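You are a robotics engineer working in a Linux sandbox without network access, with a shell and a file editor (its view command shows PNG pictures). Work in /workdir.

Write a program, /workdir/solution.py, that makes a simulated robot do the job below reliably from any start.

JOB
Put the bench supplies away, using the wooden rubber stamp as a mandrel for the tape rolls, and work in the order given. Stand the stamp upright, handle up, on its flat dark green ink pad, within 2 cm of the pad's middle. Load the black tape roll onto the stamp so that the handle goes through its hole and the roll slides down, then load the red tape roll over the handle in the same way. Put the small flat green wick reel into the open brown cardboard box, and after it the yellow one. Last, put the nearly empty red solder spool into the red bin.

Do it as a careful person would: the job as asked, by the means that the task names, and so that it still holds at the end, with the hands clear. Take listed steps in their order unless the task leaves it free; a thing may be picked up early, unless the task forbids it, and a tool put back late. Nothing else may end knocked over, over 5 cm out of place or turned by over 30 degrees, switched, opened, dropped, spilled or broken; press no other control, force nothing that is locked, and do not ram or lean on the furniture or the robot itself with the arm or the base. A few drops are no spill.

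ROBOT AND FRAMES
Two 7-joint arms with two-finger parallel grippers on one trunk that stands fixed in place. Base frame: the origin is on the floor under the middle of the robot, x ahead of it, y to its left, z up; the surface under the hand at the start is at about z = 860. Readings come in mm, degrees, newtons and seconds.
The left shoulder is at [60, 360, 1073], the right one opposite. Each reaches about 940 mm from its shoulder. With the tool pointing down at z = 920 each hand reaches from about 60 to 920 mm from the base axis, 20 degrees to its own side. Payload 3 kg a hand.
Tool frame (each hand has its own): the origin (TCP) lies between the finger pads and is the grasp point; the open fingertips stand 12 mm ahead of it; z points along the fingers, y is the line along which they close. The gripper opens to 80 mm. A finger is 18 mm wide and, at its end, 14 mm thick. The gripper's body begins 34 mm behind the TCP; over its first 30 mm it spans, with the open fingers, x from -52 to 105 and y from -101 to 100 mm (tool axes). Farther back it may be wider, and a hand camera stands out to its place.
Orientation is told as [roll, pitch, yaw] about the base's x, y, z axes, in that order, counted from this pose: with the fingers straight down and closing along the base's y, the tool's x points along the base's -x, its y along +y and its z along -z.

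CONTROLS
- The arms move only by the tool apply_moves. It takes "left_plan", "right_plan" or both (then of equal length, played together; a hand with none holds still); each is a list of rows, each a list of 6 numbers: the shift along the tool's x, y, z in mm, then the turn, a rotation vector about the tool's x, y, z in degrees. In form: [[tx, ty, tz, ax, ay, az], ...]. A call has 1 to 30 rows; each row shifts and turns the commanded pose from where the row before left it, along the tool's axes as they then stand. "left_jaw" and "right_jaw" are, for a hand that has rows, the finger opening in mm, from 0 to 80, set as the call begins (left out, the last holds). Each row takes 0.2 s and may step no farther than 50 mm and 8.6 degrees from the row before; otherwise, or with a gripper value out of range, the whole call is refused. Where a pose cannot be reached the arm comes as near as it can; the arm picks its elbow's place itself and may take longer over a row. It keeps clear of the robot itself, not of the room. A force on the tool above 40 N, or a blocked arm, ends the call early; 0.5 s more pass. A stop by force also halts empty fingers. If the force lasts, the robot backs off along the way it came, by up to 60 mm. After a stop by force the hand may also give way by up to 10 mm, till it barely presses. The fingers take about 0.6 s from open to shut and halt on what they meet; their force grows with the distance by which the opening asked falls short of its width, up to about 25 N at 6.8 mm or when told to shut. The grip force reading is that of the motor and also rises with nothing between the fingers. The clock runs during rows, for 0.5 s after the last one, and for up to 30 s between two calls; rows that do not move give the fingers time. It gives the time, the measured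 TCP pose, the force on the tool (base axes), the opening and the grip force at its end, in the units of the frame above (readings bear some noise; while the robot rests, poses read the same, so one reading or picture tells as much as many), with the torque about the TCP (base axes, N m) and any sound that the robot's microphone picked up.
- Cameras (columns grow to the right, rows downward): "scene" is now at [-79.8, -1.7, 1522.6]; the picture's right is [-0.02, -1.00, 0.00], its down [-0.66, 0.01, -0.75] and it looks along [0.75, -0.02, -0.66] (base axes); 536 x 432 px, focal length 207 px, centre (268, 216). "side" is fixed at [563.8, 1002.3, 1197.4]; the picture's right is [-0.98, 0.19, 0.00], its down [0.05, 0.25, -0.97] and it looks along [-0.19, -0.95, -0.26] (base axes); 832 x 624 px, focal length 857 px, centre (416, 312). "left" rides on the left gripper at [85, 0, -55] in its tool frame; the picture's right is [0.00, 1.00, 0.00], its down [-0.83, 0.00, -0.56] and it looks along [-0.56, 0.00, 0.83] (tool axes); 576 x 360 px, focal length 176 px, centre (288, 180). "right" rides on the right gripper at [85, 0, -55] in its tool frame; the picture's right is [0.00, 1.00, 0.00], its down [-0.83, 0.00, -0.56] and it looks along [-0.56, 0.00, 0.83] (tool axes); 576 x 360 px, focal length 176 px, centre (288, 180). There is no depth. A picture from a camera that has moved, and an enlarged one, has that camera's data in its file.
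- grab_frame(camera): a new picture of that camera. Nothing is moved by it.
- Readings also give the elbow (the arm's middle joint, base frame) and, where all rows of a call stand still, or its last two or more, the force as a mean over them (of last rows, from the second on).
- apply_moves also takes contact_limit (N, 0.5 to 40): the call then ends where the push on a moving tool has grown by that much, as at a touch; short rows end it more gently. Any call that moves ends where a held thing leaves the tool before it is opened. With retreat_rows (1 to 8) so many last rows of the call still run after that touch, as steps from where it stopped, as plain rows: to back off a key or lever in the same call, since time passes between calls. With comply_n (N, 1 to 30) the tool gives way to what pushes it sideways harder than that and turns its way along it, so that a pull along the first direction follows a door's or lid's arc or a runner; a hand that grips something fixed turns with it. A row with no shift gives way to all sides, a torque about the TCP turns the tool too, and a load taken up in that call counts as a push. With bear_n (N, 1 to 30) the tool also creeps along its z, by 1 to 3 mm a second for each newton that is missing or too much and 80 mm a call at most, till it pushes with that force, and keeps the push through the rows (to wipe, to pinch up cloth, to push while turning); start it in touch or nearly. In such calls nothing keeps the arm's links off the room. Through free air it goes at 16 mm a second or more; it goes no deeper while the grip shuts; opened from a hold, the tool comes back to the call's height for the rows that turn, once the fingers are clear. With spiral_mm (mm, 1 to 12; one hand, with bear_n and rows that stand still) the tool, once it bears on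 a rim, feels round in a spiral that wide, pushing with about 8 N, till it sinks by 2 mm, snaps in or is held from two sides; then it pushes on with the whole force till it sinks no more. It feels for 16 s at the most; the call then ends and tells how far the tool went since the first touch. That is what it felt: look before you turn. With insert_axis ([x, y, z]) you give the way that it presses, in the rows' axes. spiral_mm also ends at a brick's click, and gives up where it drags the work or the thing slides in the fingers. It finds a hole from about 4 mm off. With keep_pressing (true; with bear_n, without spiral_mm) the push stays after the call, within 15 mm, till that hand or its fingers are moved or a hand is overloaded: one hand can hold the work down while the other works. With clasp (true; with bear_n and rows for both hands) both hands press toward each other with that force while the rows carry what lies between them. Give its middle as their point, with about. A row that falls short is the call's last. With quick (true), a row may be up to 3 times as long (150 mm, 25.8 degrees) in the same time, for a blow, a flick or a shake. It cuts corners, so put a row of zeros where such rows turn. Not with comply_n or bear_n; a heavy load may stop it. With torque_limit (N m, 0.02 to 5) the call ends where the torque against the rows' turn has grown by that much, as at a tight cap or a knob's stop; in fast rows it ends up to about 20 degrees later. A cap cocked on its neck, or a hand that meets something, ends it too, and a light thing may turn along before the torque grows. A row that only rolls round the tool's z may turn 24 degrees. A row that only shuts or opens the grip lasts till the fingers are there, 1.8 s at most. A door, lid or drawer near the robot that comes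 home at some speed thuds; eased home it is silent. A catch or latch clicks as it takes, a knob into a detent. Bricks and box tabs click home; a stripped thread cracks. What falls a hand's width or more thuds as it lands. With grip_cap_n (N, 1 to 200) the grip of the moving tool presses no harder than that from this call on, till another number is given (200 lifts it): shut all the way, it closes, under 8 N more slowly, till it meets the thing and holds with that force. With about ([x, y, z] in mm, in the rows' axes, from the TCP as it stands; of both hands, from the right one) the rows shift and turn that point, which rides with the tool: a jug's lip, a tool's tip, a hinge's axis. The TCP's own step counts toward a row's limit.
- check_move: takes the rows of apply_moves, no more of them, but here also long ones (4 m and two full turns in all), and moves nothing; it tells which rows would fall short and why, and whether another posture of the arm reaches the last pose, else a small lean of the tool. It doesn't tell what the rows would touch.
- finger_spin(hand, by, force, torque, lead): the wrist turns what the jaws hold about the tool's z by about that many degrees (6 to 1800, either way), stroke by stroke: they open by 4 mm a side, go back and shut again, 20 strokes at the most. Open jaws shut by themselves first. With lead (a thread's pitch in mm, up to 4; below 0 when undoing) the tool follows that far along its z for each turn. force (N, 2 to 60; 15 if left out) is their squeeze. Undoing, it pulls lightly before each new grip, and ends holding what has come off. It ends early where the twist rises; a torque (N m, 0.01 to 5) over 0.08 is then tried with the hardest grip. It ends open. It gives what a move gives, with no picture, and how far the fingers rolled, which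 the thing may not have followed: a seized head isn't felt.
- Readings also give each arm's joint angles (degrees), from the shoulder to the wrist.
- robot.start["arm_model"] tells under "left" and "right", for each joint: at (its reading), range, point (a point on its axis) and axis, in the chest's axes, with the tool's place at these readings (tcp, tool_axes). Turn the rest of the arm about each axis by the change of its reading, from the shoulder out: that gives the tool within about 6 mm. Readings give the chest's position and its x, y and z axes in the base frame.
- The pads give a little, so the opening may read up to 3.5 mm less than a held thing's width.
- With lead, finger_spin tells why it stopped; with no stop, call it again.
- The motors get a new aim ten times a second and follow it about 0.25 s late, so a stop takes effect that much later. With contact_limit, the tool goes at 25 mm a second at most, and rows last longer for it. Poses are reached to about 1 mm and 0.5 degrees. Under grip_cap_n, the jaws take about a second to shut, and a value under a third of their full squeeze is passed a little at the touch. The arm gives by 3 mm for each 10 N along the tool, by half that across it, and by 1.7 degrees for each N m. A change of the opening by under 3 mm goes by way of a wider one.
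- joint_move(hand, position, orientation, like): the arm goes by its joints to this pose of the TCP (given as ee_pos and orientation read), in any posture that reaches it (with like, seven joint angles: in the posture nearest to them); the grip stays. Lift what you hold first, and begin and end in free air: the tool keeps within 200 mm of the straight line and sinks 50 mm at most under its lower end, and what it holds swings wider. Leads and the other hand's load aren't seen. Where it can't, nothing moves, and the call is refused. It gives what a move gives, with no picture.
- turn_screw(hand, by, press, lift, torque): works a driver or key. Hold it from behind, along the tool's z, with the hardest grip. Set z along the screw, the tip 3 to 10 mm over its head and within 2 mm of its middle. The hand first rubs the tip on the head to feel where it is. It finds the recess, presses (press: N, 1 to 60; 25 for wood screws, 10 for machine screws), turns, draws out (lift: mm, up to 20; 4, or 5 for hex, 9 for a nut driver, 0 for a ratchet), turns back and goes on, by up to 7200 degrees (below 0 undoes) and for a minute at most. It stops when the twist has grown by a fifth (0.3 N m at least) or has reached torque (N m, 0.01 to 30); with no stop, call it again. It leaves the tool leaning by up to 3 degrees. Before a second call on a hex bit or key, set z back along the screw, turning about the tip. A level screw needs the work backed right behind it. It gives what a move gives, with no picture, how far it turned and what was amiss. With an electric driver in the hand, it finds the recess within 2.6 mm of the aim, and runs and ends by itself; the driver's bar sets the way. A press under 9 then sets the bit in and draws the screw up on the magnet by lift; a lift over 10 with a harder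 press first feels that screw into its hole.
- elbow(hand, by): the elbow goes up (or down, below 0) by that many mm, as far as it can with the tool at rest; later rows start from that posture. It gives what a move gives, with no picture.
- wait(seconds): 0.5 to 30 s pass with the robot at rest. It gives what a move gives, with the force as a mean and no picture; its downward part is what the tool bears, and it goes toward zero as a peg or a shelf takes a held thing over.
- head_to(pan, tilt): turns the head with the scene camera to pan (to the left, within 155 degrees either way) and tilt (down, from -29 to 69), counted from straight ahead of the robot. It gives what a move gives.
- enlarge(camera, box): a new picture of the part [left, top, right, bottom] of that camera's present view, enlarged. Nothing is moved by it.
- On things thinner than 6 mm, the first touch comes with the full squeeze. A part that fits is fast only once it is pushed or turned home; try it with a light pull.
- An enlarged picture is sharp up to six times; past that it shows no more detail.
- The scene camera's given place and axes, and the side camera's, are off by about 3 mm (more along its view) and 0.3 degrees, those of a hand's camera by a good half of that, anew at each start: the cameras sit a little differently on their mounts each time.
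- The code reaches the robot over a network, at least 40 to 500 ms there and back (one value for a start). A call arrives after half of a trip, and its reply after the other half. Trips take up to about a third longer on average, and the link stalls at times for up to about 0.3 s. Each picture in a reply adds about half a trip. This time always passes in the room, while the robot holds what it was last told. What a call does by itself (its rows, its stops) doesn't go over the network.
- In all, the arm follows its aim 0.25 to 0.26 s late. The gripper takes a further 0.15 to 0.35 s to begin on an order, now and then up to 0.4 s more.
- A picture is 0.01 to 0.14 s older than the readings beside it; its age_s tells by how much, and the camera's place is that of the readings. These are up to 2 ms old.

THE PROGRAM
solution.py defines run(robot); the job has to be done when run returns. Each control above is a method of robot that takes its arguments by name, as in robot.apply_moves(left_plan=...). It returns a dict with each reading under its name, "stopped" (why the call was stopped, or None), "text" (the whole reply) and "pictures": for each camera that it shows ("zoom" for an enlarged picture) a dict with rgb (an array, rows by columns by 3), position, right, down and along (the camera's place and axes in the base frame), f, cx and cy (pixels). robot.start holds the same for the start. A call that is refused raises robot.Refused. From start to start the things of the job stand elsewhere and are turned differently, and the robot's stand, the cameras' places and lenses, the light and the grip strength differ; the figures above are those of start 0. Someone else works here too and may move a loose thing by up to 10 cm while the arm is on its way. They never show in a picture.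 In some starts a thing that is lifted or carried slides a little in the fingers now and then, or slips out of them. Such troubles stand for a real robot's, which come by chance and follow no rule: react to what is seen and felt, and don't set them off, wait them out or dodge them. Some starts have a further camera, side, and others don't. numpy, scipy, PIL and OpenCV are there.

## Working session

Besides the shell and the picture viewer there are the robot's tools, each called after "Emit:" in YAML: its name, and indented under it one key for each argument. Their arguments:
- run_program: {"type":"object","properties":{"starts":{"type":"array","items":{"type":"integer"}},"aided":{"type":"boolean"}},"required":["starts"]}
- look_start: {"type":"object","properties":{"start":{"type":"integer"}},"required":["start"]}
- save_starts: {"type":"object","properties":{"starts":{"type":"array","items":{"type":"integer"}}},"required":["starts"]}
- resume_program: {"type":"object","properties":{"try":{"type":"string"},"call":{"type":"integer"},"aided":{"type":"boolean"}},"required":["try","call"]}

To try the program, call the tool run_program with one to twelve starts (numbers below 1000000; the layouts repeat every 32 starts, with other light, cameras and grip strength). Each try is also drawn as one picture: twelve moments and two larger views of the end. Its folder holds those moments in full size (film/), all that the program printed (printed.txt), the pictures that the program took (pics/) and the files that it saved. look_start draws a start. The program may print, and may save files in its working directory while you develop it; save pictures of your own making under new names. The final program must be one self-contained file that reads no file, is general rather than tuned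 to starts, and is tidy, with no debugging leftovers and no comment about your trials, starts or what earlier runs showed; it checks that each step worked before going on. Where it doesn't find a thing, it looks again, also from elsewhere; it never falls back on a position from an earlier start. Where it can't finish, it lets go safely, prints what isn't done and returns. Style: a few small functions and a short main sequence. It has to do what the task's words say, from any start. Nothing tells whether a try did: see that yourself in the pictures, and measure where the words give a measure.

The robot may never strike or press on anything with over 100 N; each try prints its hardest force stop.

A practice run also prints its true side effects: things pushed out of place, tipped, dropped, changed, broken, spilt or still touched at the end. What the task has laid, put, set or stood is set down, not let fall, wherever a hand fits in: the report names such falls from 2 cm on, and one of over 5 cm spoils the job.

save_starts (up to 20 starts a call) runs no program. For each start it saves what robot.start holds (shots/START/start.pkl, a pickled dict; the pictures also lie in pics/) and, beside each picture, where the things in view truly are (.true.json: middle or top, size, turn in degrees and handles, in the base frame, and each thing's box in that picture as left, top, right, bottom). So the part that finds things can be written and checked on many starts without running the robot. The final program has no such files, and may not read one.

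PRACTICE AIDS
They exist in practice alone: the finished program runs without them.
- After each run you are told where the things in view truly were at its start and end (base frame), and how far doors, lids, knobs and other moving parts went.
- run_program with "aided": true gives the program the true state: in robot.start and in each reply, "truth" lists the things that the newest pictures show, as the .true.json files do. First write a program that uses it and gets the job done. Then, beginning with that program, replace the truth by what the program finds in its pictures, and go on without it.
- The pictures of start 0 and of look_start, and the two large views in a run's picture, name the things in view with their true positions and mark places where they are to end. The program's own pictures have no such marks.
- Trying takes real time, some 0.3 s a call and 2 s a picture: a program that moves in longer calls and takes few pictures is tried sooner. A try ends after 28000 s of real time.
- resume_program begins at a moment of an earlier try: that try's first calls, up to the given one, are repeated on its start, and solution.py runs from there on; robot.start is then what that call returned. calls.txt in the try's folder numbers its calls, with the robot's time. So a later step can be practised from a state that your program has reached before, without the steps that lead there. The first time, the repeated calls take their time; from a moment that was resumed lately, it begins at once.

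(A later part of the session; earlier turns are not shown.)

Emit:
run_program:
  starts: [0,2,9,19]
  aided: true

```text
start 0: the program ran to its end; ended at 226 s after 159 calls; force stops 0; side effects: none; picture: runs/007_start0/film.png
truly, at the start (base frame, mm): rubber stamp middle [493.0, 160.0, 890.0], turned 42.0 degrees; ink pad middle [664.0, 125.0, 865.0], turned -131.0 degrees; insulating tape middle [463.0, 448.0, 869.0], turned -30.0 degrees; insulating tape middle [663.0, 340.0, 869.0], turned 86.0 degrees; desoldering wick reel middle [613.0, -29.0, 864.0], turned -27.0 degrees; shipping box middle [490.0, -91.0, 880.0], turned 67.0 degrees; desoldering wick reel middle [538.0, 70.0, 864.0], turned -177.0 degrees; nearly empty solder spool middle [522.0, -288.0, 881.0], turned 32.0 degrees; reject bin middle [636.0, -392.0, 877.0], turned 173.0 degrees; hold-down bar middle [808.0, 241.0, 944.0], slid to -0.1 (shut 0.0, open 14.0); solar panel middle [872.0, 243.0, 918.0], turned -90.0 degrees; soldering pallet middle [872.0, 243.0, 914.0], turned -90.0 degrees; belt switch middle [775.0, -295.0, 924.0], turned to 50.0 degrees (shut 0.0, open 100.0); stopper switch middle [775.0, -350.0, 924.0], turned to 0.0 degrees (shut 0.0, open 90.0); clamp switch middle [775.0, -405.0, 924.0], turned to 0.0 degrees (shut 0.0, open 90.0)
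truly, at the end (base frame, mm): rubber stamp middle [662.0, 125.0, 900.0], turned 42.0 degrees; ink pad middle [664.0, 125.0, 865.0], turned -131.0 degrees; insulating tape middle [661.0, 126.0, 893.0], turned -34.0 degrees; insulating tape middle [663.0, 124.0, 912.0], turned 83.0 degrees; desoldering wick reel middle [489.0, -90.0, 868.0], turned -24.0 degrees; shipping box middle [490.0, -91.0, 880.0], turned 67.0 degrees; desoldering wick reel middle [492.0, -91.0, 877.0], turned 163.0 degrees; nearly empty solder spool middle [636.0, -392.0, 885.0], turned -34.0 degrees; reject bin middle [636.0, -392.0, 877.0], turned 173.0 degrees; main switch middle [775.0, -515.0, 923.0], turned to 90.0 degrees (shut 0.0, open 90.0); emergency stop button middle [775.0, -580.0, 939.0], slid to 0.0 (shut 0.0, open 8.0); reset button middle [775.0, -460.0, 917.0], slid to -0.0 (shut 0.0, open 4.0); clamp switch middle [775.0, -405.0, 924.0], turned to 0.0 degrees (shut 0.0, open 90.0); stopper switch middle [775.0, -350.0, 924.0], turned to 0.0 degrees (shut 0.0, open 90.0)
truly, parts that move: hold-down bar slides from 0 (shut) to 14 (open) mm: -0.1 at the start, -0.1 to -0.1 on the way, -0.1 at the end; belt switch turns from 0 (shut) to 100 (open) degrees: 50 at the start, 50 to 50 on the way, 50 at the end; stopper switch turns from 0 (shut) to 90 (open) degrees: 0 at the start, 0 to 0 on the way, 0 at the end; clamp switch turns from 0 (shut) to 90 (open) degrees: 0 at the start, 0 to 0 on the way, 0 at the end; main switch turns from 0 (shut) to 90 (open) degrees: 90 at the start, 90 to 90 on the way, 90 at the end; emergency stop button slides from 0 (shut) to 8 (open) mm: 0 at the start, 0 to 0 on the way, 0 at the end; reset button slides from 0 (shut) to 4 (open)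 mm: -0 at the start, -0 to -0 on the way, -0 at the end; dross drawer slides from 0 (shut) to 42 (open) mm: 0 at the start, 0 to 0 on the way, 0 at the end

start 2: the program ran to its end; ended at 243 s after 176 calls; force stops 0; side effects: none; picture: runs/007_start2/film.png
truly, at the start (base frame, mm): rubber stamp middle [505.0, 164.0, 890.0], turned 43.0 degrees; ink pad middle [632.0, 59.0, 865.0], turned 13.0 degrees; insulating tape middle [620.0, 162.0, 869.0], turned -9.0 degrees; insulating tape middle [498.0, 411.0, 869.0], turned 48.0 degrees; desoldering wick reel middle [644.0, -37.0, 864.0], turned 5.0 degrees; shipping box middle [455.0, -309.0, 880.0], turned -9.0 degrees; desoldering wick reel middle [498.0, -96.0, 864.0], turned 74.0 degrees; nearly empty solder spool middle [478.0, -202.0, 881.0], turned 76.0 degrees; reject bin middle [525.0, -506.0, 877.0], turned 157.0 degrees; hold-down bar middle [758.0, 191.0, 944.0], slid to -0.1 (shut 0.0, open 14.0); solar panel middle [822.0, 193.0, 918.0], turned -90.0 degrees; soldering pallet middle [822.0, 193.0, 914.0], turned -90.0 degrees; belt switch middle [725.0, -345.0, 924.0], turned to 50.0 degrees (shut 0.0, open 100.0); stopper switch middle [725.0, -400.0, 924.0], turned to 0.0 degrees (shut 0.0, open 90.0)
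truly, at the end (base frame, mm): rubber stamp middle [631.0, 57.0, 900.0], turned 45.0 degrees; ink pad middle [632.0, 59.0, 865.0], turned 13.0 degrees; insulating tape middle [629.0, 58.0, 893.0], turned 28.0 degrees; insulating tape middle [634.0, 59.0, 912.0], turned 58.0 degrees; desoldering wick reel middle [452.0, -306.0, 868.0], turned -25.0 degrees; shipping box middle [455.0, -309.0, 880.0], turned -9.0 degrees; desoldering wick reel middle [454.0, -310.0, 877.0], turned -35.0 degrees; nearly empty solder spool middle [527.0, -505.0, 885.0], turned 123.0 degrees; reject bin middle [525.0, -506.0, 877.0], turned 157.0 degrees; clamp switch middle [725.0, -455.0, 924.0], turned to 0.0 degrees (shut 0.0, open 90.0); reset button middle [725.0, -510.0, 917.0], slid to -0.0 (shut 0.0, open 4.0); stopper switch middle [725.0, -400.0, 924.0], turned to 0.0 degrees (shut 0.0, open 90.0); main switch middle [725.0, -565.0, 923.0], turned to 90.0 degrees (shut 0.0, open 90.0); emergency stop button middle [725.0, -630.0, 939.0], slid to 0.0 (shut 0.0, open 8.0); belt switch middle [725.0, -345.0, 924.0], turned to 50.0 degrees (shut 0.0, open 100.0)
truly, parts that move: hold-down bar slides from 0 (shut) to 14 (open) mm: -0.1 at the start, -0.1 to -0.1 on the way, -0.1 at the end; belt switch turns from 0 (shut) to 100 (open) degrees: 50 at the start, 50 to 50 on the way, 50 at the end; stopper switch turns from 0 (shut) to 90 (open) degrees: 0 at the start, 0 to 0 on the way, 0 at the end; clamp switch turns from 0 (shut) to 90 (open) degrees: 0 at the start, 0 to 0 on the way, 0 at the end; reset button slides from 0 (shut) to 4 (open) mm: -0 at the start, -0 to -0 on the way, -0 at the end; main switch turns from 0 (shut) to 90 (open) degrees: 90 at the start, 90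 to 90 on the way, 90 at the end; emergency stop button slides from 0 (shut) to 8 (open) mm: 0 at the start, 0 to 0 on the way, 0 at the end; dross drawer slides from 0 (shut) to 42 (open) mm: 0 at the start, 0 to 0 on the way, 0 at the end

start 9: the program ran to its end; ended at 507 s after 352 calls; force stops 0; side effects: stamp tipped; stamp was dropped, not set down; picture: runs/007_start9/film.png
truly, at the start (base frame, mm): rubber stamp middle [545.0, 81.0, 890.0], turned -131.0 degrees; ink pad middle [554.0, 262.0, 865.0], turned -20.0 degrees; insulating tape middle [698.0, 245.0, 869.0], turned 35.0 degrees; insulating tape middle [697.0, 106.0, 869.0], turned -113.0 degrees; desoldering wick reel middle [461.0, 46.0, 864.0], turned 76.0 degrees; shipping box middle [675.0, -91.0, 880.0], turned -116.0 degrees; desoldering wick reel middle [607.0, 21.0, 864.0], turned -171.0 degrees; nearly empty solder spool middle [492.0, -319.0, 881.0], turned 7.0 degrees; reject bin middle [603.0, -427.0, 877.0], turned 161.0 degrees; hold-down bar middle [808.0, 191.0, 944.0], slid to -0.1 (shut 0.0, open 14.0); belt switch middle [775.0, -345.0, 924.0], turned to 50.0 degrees (shut 0.0, open 100.0); stopper switch middle [775.0, -400.0, 924.0], turned to 0.0 degrees (shut 0.0, open 90.0); solar panel middle [872.0, 193.0, 918.0], turned -90.0 degrees; soldering pallet middle [872.0, 193.0, 914.0], turned -90.0 degrees; clamp switch middle [775.0, -455.0, 924.0], turned to 0.0 degrees (shut 0.0, open 90.0); reset button middle [775.0, -510.0, 917.0], slid to -0.0 (shut 0.0, open 4.0)
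truly, at the end (base frame, mm): rubber stamp middle [595.0, 343.0, 871.0], turned 11.0 degrees; ink pad middle [554.0, 262.0, 865.0], turned -20.0 degrees; insulating tape middle [698.0, 245.0, 869.0], turned 35.0 degrees; insulating tape middle [697.0, 106.0, 869.0], turned -113.0 degrees; desoldering wick reel middle [461.0, 46.0, 864.0], turned 76.0 degrees; shipping box middle [675.0, -91.0, 880.0], turned -116.0 degrees; desoldering wick reel middle [607.0, 21.0, 864.0], turned -171.0 degrees; nearly empty solder spool middle [492.0, -319.0, 881.0], turned 7.0 degrees; reject bin middle [603.0, -427.0, 877.0], turned 161.0 degrees; clamp switch middle [775.0, -455.0, 924.0], turned to 0.0 degrees (shut 0.0, open 90.0); reset button middle [775.0, -510.0, 917.0], slid to -0.0 (shut 0.0, open 4.0); stopper switch middle [775.0, -400.0, 924.0], turned to 0.0 degrees (shut 0.0, open 90.0); main switch middle [775.0, -565.0, 923.0], turned to 90.0 degrees (shut 0.0, open 90.0); emergency stop button middle [775.0, -630.0, 939.0], slid to 0.0 (shut 0.0, open 8.0); belt switch middle [775.0, -345.0, 924.0], turned to 50.0 degrees (shut 0.0, open 100.0)
truly, parts that move: hold-down bar slides from 0 (shut) to 14 (open) mm: -0.1 at the start, -0.1 to -0.1 on the way, -0.1 at the end; belt switch turns from 0 (shut) to 100 (open) degrees: 50 at the start, 50 to 50 on the way, 50 at the end; stopper switch turns from 0 (shut) to 90 (open) degrees: 0 at the start, 0 to 0 on the way, 0 at the end; clamp switch turns from 0 (shut) to 90 (open) degrees: 0 at the start, 0 to 0 on the way, 0 at the end; reset button slides from 0 (shut) to 4 (open) mm: -0 at the start, -0 to -0 on the way, -0 at the end; main switch turns from 0 (shut) to 90 (open) degrees: 90 at the start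, 90 to 90 on the way, 90 at the end; emergency stop button slides from 0 (shut) to 8 (open) mm: 0 at the start, 0 to 0 on the way, 0 at the end; test button slides from 0 (shut) to 4 (open) mm: -0 at the start, -0 to -0 on the way, -0 at the end

start 19: the program ran to its end; ended at 339 s after 230 calls; force stops 0; side effects: none; picture: runs/007_start19/film.png
truly, at the start (base frame, mm): rubber stamp middle [629.0, 43.0, 890.0], turned -128.0 degrees; ink pad middle [689.0, 168.0, 865.0], turned 62.0 degrees; insulating tape middle [472.0, 299.0, 869.0], turned 54.0 degrees; insulating tape middle [632.0, 340.0, 869.0], turned 12.0 degrees; desoldering wick reel middle [660.0, -110.0, 864.0], turned -109.0 degrees; shipping box middle [545.0, -178.0, 880.0], turned -5.0 degrees; desoldering wick reel middle [459.0, 148.0, 864.0], turned -137.0 degrees; nearly empty solder spool middle [584.0, -272.0, 881.0], turned -90.0 degrees; reject bin middle [630.0, -435.0, 877.0], turned 109.0 degrees; hold-down bar middle [808.0, 191.0, 944.0], slid to -0.1 (shut 0.0, open 14.0); stopper rod middle [821.0, 256.0, 917.0], slid to -0.0 (shut 0.0, open 28.0); solar panel middle [872.0, 193.0, 918.0], turned -90.0 degrees; soldering pallet middle [872.0, 193.0, 914.0], turned -90.0 degrees; belt switch middle [775.0, -345.0, 924.0], turned to 50.0 degrees (shut 0.0, open 100.0); stopper switch middle [775.0, -400.0, 924.0], turned to 0.0 degrees (shut 0.0, open 90.0); clamp switch middle [775.0, -455.0, 924.0], turned to 0.0 degrees (shut 0.0, open 90.0)
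truly, at the end (base frame, mm): rubber stamp middle [678.0, 169.0, 900.0], turned -127.0 degrees; ink pad middle [689.0, 168.0, 865.0], turned 62.0 degrees; insulating tape middle [472.0, 299.0, 869.0], turned 54.0 degrees; insulating tape middle [632.0, 340.0, 869.0], turned 12.0 degrees; desoldering wick reel middle [660.0, -110.0, 864.0], turned -109.0 degrees; shipping box middle [545.0, -178.0, 880.0], turned -5.0 degrees; desoldering wick reel middle [459.0, 148.0, 864.0], turned -137.0 degrees; nearly empty solder spool middle [584.0, -272.0, 881.0], turned -90.0 degrees; reject bin middle [630.0, -435.0, 877.0], turned 109.0 degrees; clamp switch middle [775.0, -455.0, 924.0], turned to 0.0 degrees (shut 0.0, open 90.0); reset button middle [775.0, -510.0, 917.0], slid to -0.0 (shut 0.0, open 4.0); stopper switch middle [775.0, -400.0, 924.0], turned to 0.0 degrees (shut 0.0, open 90.0); main switch middle [775.0, -565.0, 923.0], turned to 90.0 degrees (shut 0.0, open 90.0); emergency stop button middle [775.0, -630.0, 939.0], slid to 0.0 (shut 0.0, open 8.0); belt switch middle [775.0, -345.0, 924.0], turned to 50.0 degrees (shut 0.0, open 100.0)
truly, parts that move: hold-down bar slides from 0 (shut) to 14 (open) mm: -0.1 at the start, -0.1 to -0.1 on the way, -0.1 at the end; stopper rod slides from 0 (shut) to 28 (open) mm: -0 at the start, -0 to -0 on the way, -0 at the end; belt switch turns from 0 (shut) to 100 (open) degrees: 50 at the start, 50 to 50 on the way, 50 at the end; stopper switch turns from 0 (shut) to 90 (open) degrees: 0 at the start, 0 to 0 on the way, 0 at the end; clamp switch turns from 0 (shut) to 90 (open) degrees: 0 at the start, 0 to 0 on the way, 0 at the end; reset button slides from 0 (shut) to 4 (open) mm: -0 at the start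, -0 to -0 on the way, -0 at the end; main switch turns from 0 (shut) to 90 (open) degrees: 90 at the start, 90 to 90 on the way, 90 at the end; emergency stop button slides from 0 (shut) to 8 (open) mm: 0 at the start, 0 to 0 on the way, 0 at the end
```

```bash
cd /workdir; ls; ls dev dev/parts runs; wc -l dev/parts/*
```

```text
dev
pics
runs
shots
solution.py
start0
dev:
E.pkl
aided1.py
build.sh
common.py
fix.py
lib.py
m1.png
m2.png
m3.png
mont.py
parts
showlog.py
stats.py
t_cal.py
t_close.py
t_dims.py
t_free.py
t_glob.py
t_panel.py
t_plan.py
t_tune.py
worlds.pkl

dev/parts:
a_shapes.py
b_vision.py
c_hand.py
d_cell.py
e_job.py
z_debug.py

runs:
003_start0
004_start0
005_start1
005_start2
005_start3
005_start4
005_start5
005_start6
006_start0
006_start5
006_start9
007_start0
007_start19
007_start2
007_start9
  122 dev/parts/a_shapes.py
  158 dev/parts/b_vision.py
  133 dev/parts/c_hand.py
  104 dev/parts/d_cell.py
  204 dev/parts/e_job.py
   80 dev/parts/z_debug.py
  801 total
```

```bash
cd /workdir/dev; cat parts/a_shapes.py parts/b_vision.py
```

```text
"""Put the bench supplies away: stamp on its pad, tapes on the stamp, reels in the box, spool in the bin.

Things are found by fitting their shapes to the colours in the hand cameras' pictures.
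Lengths are in mm and angles in degrees, in the base frame. A hand's pose is
[x, y, z, roll, pitch, yaw]. A thing's pose is [x, y, z, spin, heading, tilt]: the middle of its
foot, its turn about its own axis, and the direction and the angle in which that axis leans.
"""
import itertools
from collections import namedtuple

import cv2
import numpy as np
from scipy.spatial import ConvexHull
from scipy.spatial.transform import Rotation

BENCH = 860.0
HOVER = 1000.0

# What goes where, how high its foot then is over the foot of that, and how far off the middle it may be.
Step = namedtuple("Step", "thing target rise slack")
STEPS = [Step("stamp", "pad", 10.5, 8), Step("black tape", "stamp", 12.5, 6), Step("red tape", "stamp", 31.5, 10),
         Step("green reel", "box", 4, 20), Step("yellow reel", "box", 13, 20), Step("spool", "bin", 4, 20)]

# Height of the grasp point over the thing's foot, width there, opening of the fingers, cap on their force.
Grip = namedtuple("Grip", "height width opening force")
GRIPS = {"stamp": Grip(29, 11, 50, 15), "spool": Grip(42, 61, 80, 200),
         "black tape": Grip(17, 61, 80, 200), "red tape": Grip(17, 61, 80, 200),
         "green reel": Grip(14, 45, 64, 200), "yellow reel": Grip(14, 45, 64, 200)}


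# ---------------------------------------------------------------- shapes

def drum(*rings, y=0.0):
    """Corner points of a round convex body, from (radius, height) rings."""
    a = np.linspace(0, 2 * np.pi, 28, endpoint=False)
    return np.vstack([np.c_[r * np.cos(a), y + r * np.sin(a), np.full_like(a, z)] for r, z in rings])


def block(xs, ys, zs):
    return np.array(list(itertools.product(xs, ys, zs)), float)


def tape(colour):
    return [(colour, drum((31, 0), (31, 19))), ("core", drum((20.3, 19.1)))]


def reel(colour):
    return [(colour, drum((21.5, 0), (23, 2), (23, 7), (21.5, 9))), ("grey", drum((16, 9.1)))]


def tray(colour, x, y, z):
    walls = [block((s * x, s * (x - 3)), (-y, y), (0, z)) for s in (1, -1)]
    walls += [block((-x, x), (s * y, s * (y - 3)), (0, z)) for s in (1, -1)]
    return [(colour, part) for part in [block((-x, x), (-y, y), (0, 3))] + walls]


def finger_pad(side):
    return "black", np.vstack([block((-9, 9), (side * 40.5, side * 49), (5.5,)),
                               block((-6, 6), (side * 40, side * 49.3), (-12,))])


# Each shape is a list of convex parts with their colours, the first in the colour that is looked for.
SHAPES = {
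    "fingers": [finger_pad(1), finger_pad(-1)],
    "panel": [("red", drum((19, 81), (19, 90), (13, 92.5))), ("red", drum((12, 59), (12, 62), (2, 80), y=65))],
    "bin": tray("red", 55, 40, 35),
    "box": tray("wood", 60, 42.5, 40),
    "spool": [("red", drum((31, 0), (31, 2))), ("shiny", drum((18, 2), (18, 40))), ("red", drum((31, 40), (31, 42))),
              ("grey", drum((22, 42.1))), ("red", drum((6, 42.2)))],
    "red tape": tape("red"),
    "black tape": tape("black"),
    "pad": [("green", block((-27.6, 27.6), (-18.6, 18.6), (8, 10.5)))],
    "green reel": reel("green"),
    "yellow reel": reel("yellow"),
    "stamp": [("wood", block((-20, 20), (-8.8, 8.8), (3, 12))), ("wood", drum((5.1, 12), (5.1, 33))),
              ("wood", drum((5.1, 33), (12.5, 47), (10.7, 60)))],
}
THINGS = [name for name in SHAPES if name != "fingers"]
OBLONG = ("bin", "box", "pad", "stamp")

# The fixed equipment and the free bench before it, counted from under the panel's emergency stop.
EQUIPMENT = [block((-55, 55), (-110, 320), (0, 52)),      # control panel
             block((-16, 16), (45, 305), (0, 80)),        # its switches
             block((-22, 22), (-22, 22), (0, 93)),        # emergency stop
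             block((25, 160), (355, 1400), (0, 95)),      # conveyor
             block((-35, 25), (775, 910), (0, 90)),       # air cylinders and hoses
             block((-90, -40), (1215, 1265), (0, 900))]   # post
FREE_BENCH = np.array([[-345, -20], [-110, 1200]])


def posed(name, pose):
    """The parts of a shape in the base frame."""
    spin, heading, tilt = pose[3:]
    axes = Rotation.from_euler("ZYZ", [heading, tilt, spin - heading], degrees=True).as_matrix()
    return [(colour, part @ axes.T + pose[:3]) for colour, part in SHAPES[name]]


def top(name, pose):
    return max(part[:, 2].max() for _, part in posed(name, pose))


def apart(a, b):
    return float(np.hypot(*(a[:2] - b[:2])))


def at_height(pose, z):
    return np.r_[pose[:2], z, pose[3:]]


def beside(points, part):
    """How far points lie outside a part, seen from above (below 0: over it)."""
    edges = ConvexHull(part[:, :2]).equations
    return (points[..., :2] @ edges[:, :2].T + edges[:, 2]).max(-1)


def clearance(points, parts):
    """For each set of points, the least room to the parts when it comes straight down."""
    room = np.full(points.shape[:-2], 50.0)
    for part in parts:
        if beside(points[..., 0, :], part).min() < 250:
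            room = np.minimum(room, np.maximum(beside(points, part), points[..., 2] - part[:, 2].max()).min(-1))
    return room


# ---------------------------------------------------------------- seeing

BACK, OWN, MARK, UNKNOWN = range(4)
PATCH = 200


def ramp(value, low, high):
    return np.clip((value - low) / (high - low), 0, 1)


def colour_maps(rgb):
    """How far each pixel has each colour (0 to 1), with the bench's grey taken as white."""
    rgb = np.float32(rgb)
    grey = rgb[(rgb.min(2) > 0.7 * rgb.max(2)) & (rgb.max(2) > 70) & (rgb.max(2) < 250)]
    white = np.percentile(grey, 60, axis=0) if len(grey) > 500 else np.full(3, 180)
    hue, sat, value = cv2.split(cv2.cvtColor(rgb / np.float32(white), cv2.COLOR_RGB2HSV))

    def tint(middle, width, full):
        off = np.abs((hue - middle + 180) % 360 - 180)
        return ramp(off, width + 3, width - 3) * ramp(sat, 0.3 * full, 0.7 * full)

    return {"red": tint(-2, 17, 0.6), "wood": tint(27, 11, 0.5), "yellow": tint(53, 13, 0.6),
            "green": tint(135, 40, 0.3) * ramp(value, 0.1, 0.2),
            "black": ramp(value, 0.6, 0.45) * ramp(sat, 0.2, 0.1)}


def fill(canvas, pixels, label):
    corners = np.int32(np.clip(pixels - 0.5, -3e4, 3e4) * 16)
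    cv2.fillConvexPoly(canvas, cv2.convexHull(corners), label, shift=4)


def sample(image, pixels):
    return cv2.remap(image, np.float32(pixels - 0.5), None, cv2.INTER_LINEAR)


class View:
    """One picture, sorted into colours, with its camera."""

    def __init__(self, picture):
        self.eye = np.array(picture["position"], float)
        self.axes = np.array([picture["right"], picture["down"], picture["along"]], float)
        self.focal, self.centre = picture["f"], np.array([picture["cx"], picture["cy"]])
        self.colours = colour_maps(picture["rgb"])
        self.open = np.ones(picture["rgb"].shape[:2], np.uint8)

    def project(self, points):
        local = (points - self.eye) @ self.axes.T
        return self.centre + self.focal * local[..., :2] / np.maximum(local[..., 2:], 1)

    def ways(self, point):
        """Pose changes that move a point across, down and deeper into the picture."""
        ray = (point - self.eye) / np.linalg.norm(point - self.eye)
        return [np.r_[way, 0, 0, 0] for way in (self.axes[0], np.cross(ray, self.axes[0]), 2 * ray)]


class Match:
    """Compares one shape with a patch of a view, among the parts of the other things."""

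    def __init__(self, view, name, pose, others, margin):
        self.view, self.name, self.colour = view, name, SHAPES[name][0][0]
        points = np.vstack([part for _, part in posed(name, pose)])
        pixels = view.project(points)
        per_mm = view.focal / max((points.mean(0) - view.eye) @ view.axes[2], 30)
        size = np.ptp(pixels, axis=0).max() + 2 * margin * per_mm
        self.corner, self.scale = (pixels.min(0) + pixels.max(0) - size) / 2, PATCH / size
        self.halo = 2 * int(6 * per_mm * self.scale) + 3
        grid = self.corner + (np.dstack(np.mgrid[:PATCH, :PATCH][::-1]) + 0.5) / self.scale
        self.seen, self.open = sample(view.colours[self.colour], grid), sample(view.open, grid) > 0
        self.costs = np.stack([self.seen, 1 - self.seen, self.seen, np.full_like(self.seen, 0.3)]) * self.open
        self.cells = np.arange(PATCH * PATCH)
        self.backdrop = []
        for colour, part in others:
            alike = colour == self.colour or (colour, self.colour) == ("core", "wood")
            height, corners, label = self.layer(part, UNKNOWN if alike else BACK)
            if (corners.max(0) > 0).all() and (corners.min(0) < PATCH).all():
                self.backdrop.append((height, corners, label))

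    def layer(self, part, label):
        return part[:, 2].max(), (self.view.project(part) - self.corner) * self.scale, label

    def draw(self, pose, alone=False):
        """What each pixel of the patch should show; higher parts cover lower ones."""
        labels = {self.colour: OWN, "shiny": UNKNOWN}
        layers = [self.layer(part, labels.get(colour, MARK)) for colour, part in posed(self.name, pose)]
        canvas = np.zeros((PATCH, PATCH), np.uint8)
        for _, corners, label in sorted(layers + ([] if alone else self.backdrop), key=lambda layer: layer[0]):
            fill(canvas, corners, label)
        return canvas

    def cost(self, pose):
        return self.costs.take(self.draw(pose).ravel().astype(int) * PATCH * PATCH + self.cells).sum()

    def refine(self, pose, ways, steps):
        """Walks downhill along the given pose changes, in ever shorter steps."""
        least = self.cost(pose)
        for step in steps:
            for _ in range(10):
                before = least
                for way in ways:
                    for trial in (pose + step * way, pose - step * way):
                        cost = self.cost(trial)
                        if cost < least:
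                            pose, least = trial, cost
                            break
                if least == before:
                    break
        return pose

    def quality(self, pose):
        """Near 1 where the colour fills the shape, but neither its labels nor its surroundings."""
        labels, whole = self.draw(pose), self.draw(pose, alone=True)
        own, marks = (labels == OWN) & self.open, (labels == MARK) & self.open
        if own.sum() < max(0.25 * (whole == OWN).sum(), 50):
            return 0.0
        halo = (cv2.dilate(whole, np.ones((self.halo, self.halo))) > 0) & (labels == BACK) & self.open
        stray = np.array([self.seen[region].mean() for region in (marks, halo) if region.sum() > 20])
        if self.colour == "black":
            stray = np.maximum(stray - 0.15, 0)  # the bench's slots and shadows are dark too
        return float(self.seen[own].mean() * np.prod(1 - stray))


GOOD = 0.58


def fit(view, name, pose, others, spins=(0,)):
    """The best pose near the given one and at its height, with its quality."""
    ways = np.diag([1.0, 1, 0, 2, 0, 0])[[0, 1, 3] if name in OBLONG else [0, 1]]
    match = Match(view, name, pose, others, margin=25)
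    pose = min((match.refine(pose + [0, 0, 0, spin, 0, 0], ways, (8, 4)) for spin in spins), key=match.cost)
    match = Match(view, name, pose, others, margin=12)
    pose = match.refine(pose, ways, (2, 1, 0.5, 0.25))
    return pose, match.quality(pose)


def search(view, name, area, others):
    """The best pose anywhere in an area [[x0, x1], [y0, y1]] of the bench, with its quality."""
    colour, part = SHAPES[name][0]
    x, y = np.meshgrid(np.arange(*area[0], 4.0), np.arange(*area[1], 4.0), indexing="ij")
    height = BENCH + 0.7 * top(name, np.zeros(6))
    free = view.open.copy()
    for other, points in others:
        if other in (colour, "core"):
            fill(free, view.project(points), 0)
    density = sample(view.colours[colour] * free, view.project(np.dstack([x, y, np.full_like(x, height)])))
    density = cv2.GaussianBlur(density, (0, 0), 1 + np.ptp(part[:, 1]) / 10)
    best = None, 0.0
    for _ in range(5):
        i, j = np.unravel_index(density.argmax(), density.shape)
        if density[i, j] < 0.08 or best[1] > 0.85:
            break
        start = np.array([x[i, j], y[i, j], BENCH, 0, 0, 0])
        pose, quality = fit(view, name, start, others, (0, 45, 90, 135) if name in OBLONG else (0,))
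        if quality > best[1] and all(beside(pose, points) > 0 for other, points in others if other == colour):
            best = pose, quality
        density[np.hypot(x - x[i, j], y - y[i, j]) < 55] = 0
    return best
```

```bash
cd /workdir/dev; cat parts/c_hand.py parts/d_cell.py
```

```text
# ---------------------------------------------------------------- the arms

def tool_axes(pose):
    return Rotation.from_euler("xyz", pose[..., 3:], degrees=True).as_matrix() @ np.diag([-1.0, 1, -1])


def from_tool(points, poses):
    """Points of the tool frame in the base frame, for one hand pose or for many."""
    return points @ np.swapaxes(tool_axes(poses), -1, -2) + poses[..., None, :3]


def hand_outline(gap):
    """Convex parts of the gripper that its own camera sees, in the tool frame."""
    parts = [block((-21, 21), (-101, 101), (-33, -60))]
    for side in (1, -1):
        tip, root = side * (gap / 2 + np.array([-1, 15])), side * (gap / 2 + np.array([13, 41]))
        parts += [block((-11, 11), tip, (13, -7)),
                  np.vstack([block((-11, 11), tip, (-4,)), block((-15, 15), root, (-34,))])]
    return parts


def hand_underside(gap):
    """Points on all that the hand could touch with on its way down, in the tool frame."""
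    faces = [block(np.linspace(-20, 20, 7), np.linspace(-101, 101, 35), (-34,)),
             block(np.linspace(-54, -30, 5), np.linspace(-15, 15, 6), (-42,)),
             block(np.linspace(72, 107, 7), np.linspace(-13, 13, 5), (-46,))]
    for z, out in ((12, 0), (12, 5), (12, 10), (12, 14), (4, 14), (-4, 14), (-10, 18.5), (-16, 23), (-21, 26.5)):
        faces.append(block(np.linspace(-9, 9, 4), (gap / 2 + out, -gap / 2 - out), (z,)))
    return np.vstack(faces)


class Arm:
    def __init__(self, robot, name):
        self.robot, self.name, self.side = robot, name, 1 if name == "left" else -1
        self.shoulder = np.array([60.0, 360 * self.side, 1073])
        self.mount_errors = []
        self.read(robot.start)

    def read(self, reply):
        self.pose = np.array([*reply[f"{self.name}_ee_pos"], *reply[f"{self.name}_orientation"]], float)
        middle = self.middle_yaw(self.pose)
        self.pose[5] = middle + (self.pose[5] - middle + 180) % 360 - 180
        self.gap = reply[f"{self.name}_finger_gap"]

    def middle_yaw(self, point):
        """The yaw in the middle of the wrist's range."""
        x, y = point[:2] - self.shoulder[:2]
        return np.degrees(np.arctan2(y, x)) - 45 * self.side

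    def reaches(self, pose):
        along = tool_axes(pose)[:, 2]
        flange = pose[:3] - 207 * along - self.shoulder
        wrist = np.hypot(np.linalg.norm(np.cross(flange, along)) - 88, flange @ along)
        return wrist < 708 and abs(pose[5] - self.middle_yaw(pose)) < 146 and self.side * pose[1] > -260

    def move(self, *goals, step=40, jaw=None, **options):
        """Goes straight through the goals; gives the reason if it was stopped."""
        path = [self.pose]
        for goal in goals:
            change = goal - path[-1]
            count = max(np.linalg.norm(change[:3]) / step, np.linalg.norm(change[3:]) / 7.5, 1)
            path += list(np.linspace(path[-1], goal, int(np.ceil(count)) + 1)[1:])
        rows = [[*tool_axes(a).T @ (b[:3] - a[:3]),
                 *Rotation.from_matrix(tool_axes(a).T @ tool_axes(b)).as_rotvec(degrees=True)]
                for a, b in zip(path, path[1:])]
        if jaw is not None:
            options[f"{self.name}_jaw"] = jaw
        for first in range(0, len(rows), 30):
            plan = {f"{self.name}_plan": np.array(rows[first:first + 30]).tolist()}
            reply = self.robot.apply_moves(**plan, **options)
            self.read(reply)
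            if reply["stopped"]:
                return reply["stopped"]
        return None

    def settle(self, goal, within=1.0, **options):
        """Goes to the goal and corrects by the measured pose; true if it got there."""
        for _ in range(4):
            if self.move(goal, **options):
                return False
            if np.linalg.norm(self.pose[:3] - goal[:3]) < within:
                break
        return np.linalg.norm(self.pose[:3] - goal[:3]) < within + 2.5

    def jaws(self, opening, **options):
        return self.move(self.pose, self.pose, jaw=float(opening), **options)

    def travel(self, goal, jaw=None):
        """With an empty hand: up, and over to a goal that is high enough to be free."""
        if self.pose[2] < HOVER - 10:
            self.move(at_height(self.pose, HOVER), step=20)
        return self.settle(goal, within=3, jaw=jaw)

    def park(self):
        place = np.array([430.0, 480 * self.side, 1170, 0, 0, 0])
        if np.linalg.norm(self.pose - place) > 20:
            self.travel(place, jaw=80)

    def look(self):
        """A view from the hand's camera. How that sits on its mount is measured on the open fingers."""
        view = View(self.robot.grab_frame(camera=self.name)["pictures"][self.name])
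        if self.gap > 79 and len(self.mount_errors) < 7:
            expected = np.r_[self.pose[:3], self.pose[5], self.pose[5], self.pose[4]]
            match = Match(view, "fingers", expected, [], margin=10)
            seen = match.refine(expected, view.ways(expected[:3]), (2, 1, 0.5, 0.25, 0.12))
            if match.quality(seen) > 0.7:
                self.mount_errors.append(tool_axes(self.pose).T @ (seen - expected)[:3])
        if self.mount_errors:
            view.eye -= tool_axes(self.pose) @ np.median(self.mount_errors, axis=0)
        for part in hand_outline(self.gap):
            fill(view.open, view.project(from_tool(part, self.pose)), 0)
        return view


class Hold:
    """How a thing sits in a hand."""

    def __init__(self, name, thing, hand):
        self.name = name
        self.offset = tool_axes(hand).T @ (thing[:3] - hand[:3])
        self.spin = thing[3] - hand[5]
        self.pitch = hand[4] - thing[5] * np.cos(np.radians(thing[4] - hand[5]))  # holds it upright

    def thing(self, hand):
        return np.r_[hand[:3] + tool_axes(hand) @ self.offset, hand[5] + self.spin, hand[5], hand[4] - self.pitch]

    def hand(self, foot, yaw):
        """The hand pose that holds the thing upright with its foot at that point."""
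        pose = np.r_[foot[:3], 0, self.pitch, yaw]
        pose[:3] -= tool_axes(pose) @ self.offset
        return pose


# ---------------------------------------------------------------- what is known of the bench

class Cell:
    """The arms, where the things are, what rests on what, and what is held."""

    def __init__(self, robot):
        self.robot = robot
        self.arms = [Arm(robot, "left"), Arm(robot, "right")]
        self.poses = {}
        self.support = {}
        self.hold = None

    def riders(self, name):
        """The things that were put on or into this one, and those on them."""
        direct = [thing for thing, base in self.support.items() if base == name]
        return direct + [rider for thing in direct for rider in self.riders(thing)]

    def parts(self, *but):
        return [part for name, pose in self.poses.items() if name not in but for part in posed(name, pose)]

    def obstacles(self, *but):
        return [part for _, part in self.parts("panel", *but)] + [part + self.poses["panel"][:3] for part in EQUIPMENT]

    def obstacles_at(self, name, foot):
        """What the hand has to mind when it holds a thing with its foot there."""
        mandrel = ["stamp"] if apart(self.poses["stamp"], foot) < 12 else []
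        return [part for part in self.obstacles(name, *mandrel) if part[:, 2].max() > foot[2] + 3]

    def area(self):
        return FREE_BENCH + self.poses["panel"][:2, None]

    def notice(self, view, name, anywhere=True):
        """Takes a thing's pose from a view; true if it shows there."""
        old, riders = self.poses.get(name), self.riders(name)
        pose, quality = (None, 0) if old is None else fit(view, name, old, self.parts(name))
        if quality < GOOD and anywhere and name not in self.support:
            area = np.array([[550, 1000], [-900, -300]]) if name == "panel" else self.area()
            pose, quality = search(view, name, area, self.parts(name, *riders))
        if quality < GOOD:
            return False
        self.poses[name] = pose
        if riders and apart(pose, old) > 8:
            for rider in riders:
                self.poses[rider] = self.poses[rider] + np.r_[(pose - old)[:2], 0, 0, 0, 0]
        return True

    def notice_held(self, view, arm):
        """Measures how the held thing sits in the fingers; true if it shows there."""
        name, pose = self.hold.name, self.hold.thing(arm.pose)
        lever = tool_axes(arm.pose)[:, 0] * np.radians(2) * (arm.pose[2] - pose[2])
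        ways = view.ways(arm.pose[:3]) + [np.r_[lever, 0, 0, 2]]
        if name == "stamp":
            ways = [ways[0], np.r_[tool_axes(arm.pose)[:, 0], 0, 0, 0], np.r_[0, 0, 0, 2.0, 0, 0]]
        match = Match(view, name, pose, self.parts(name), margin=20)
        self.poses[name] = pose = match.refine(pose, ways, (4, 2, 1, 0.5, 0.25))
        if match.quality(pose) < GOOD:
            return False
        self.hold = Hold(name, pose, arm.pose)
        return True

    def observe(self, arm, wanted):
        """Looks at the wanted thing, the held one and their neighbours; true if those two show."""
        view = arm.look()
        if self.hold and not self.notice_held(view, arm):
            return False
        for name in THINGS[1:]:
            near = apart(self.poses[name], view.eye + 60 * view.axes[2]) < 200
            if near and name != wanted and name not in self.support and not (self.hold and self.hold.name == name):
                self.notice(view, name, anywhere=False)
        return wanted is None or self.notice(view, wanted)

    def watch(self, arm, name):
        """Looks until a thing shows twice running at the same place; true if it does."""
        for _ in range(10):
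            before = self.poses[name]
            if not self.observe(arm, name):
                return False
            if apart(before, self.poses[name]) < 2.5:
                return True
        return False

    def survey(self, wanted):
        """Looks over the bench from one place after another until the wanted things have shown."""
        missing = list(wanted)
        for x, y, z in LOOKOUTS:
            arm = self.take(self.arms[y < 0])
            arm.travel(np.array([x, y, z, 0, 0, 0.0]), jaw=80)
            view = arm.look()
            for name in THINGS:
                if (name == "panel" or "panel" in self.poses) and name in missing and self.notice(view, name):
                    missing.remove(name)
            if not missing:
                break
        return missing

    def take(self, arm):
        """Makes room for one arm by parking the other."""
        self.arms[arm is self.arms[0]].park()
        return arm


LOOKOUTS = [(x, y, z) for x, z in ((520, 1170), (620, 1100), (480, 1060)) for y in (-380, -120, 380, 120)]
```

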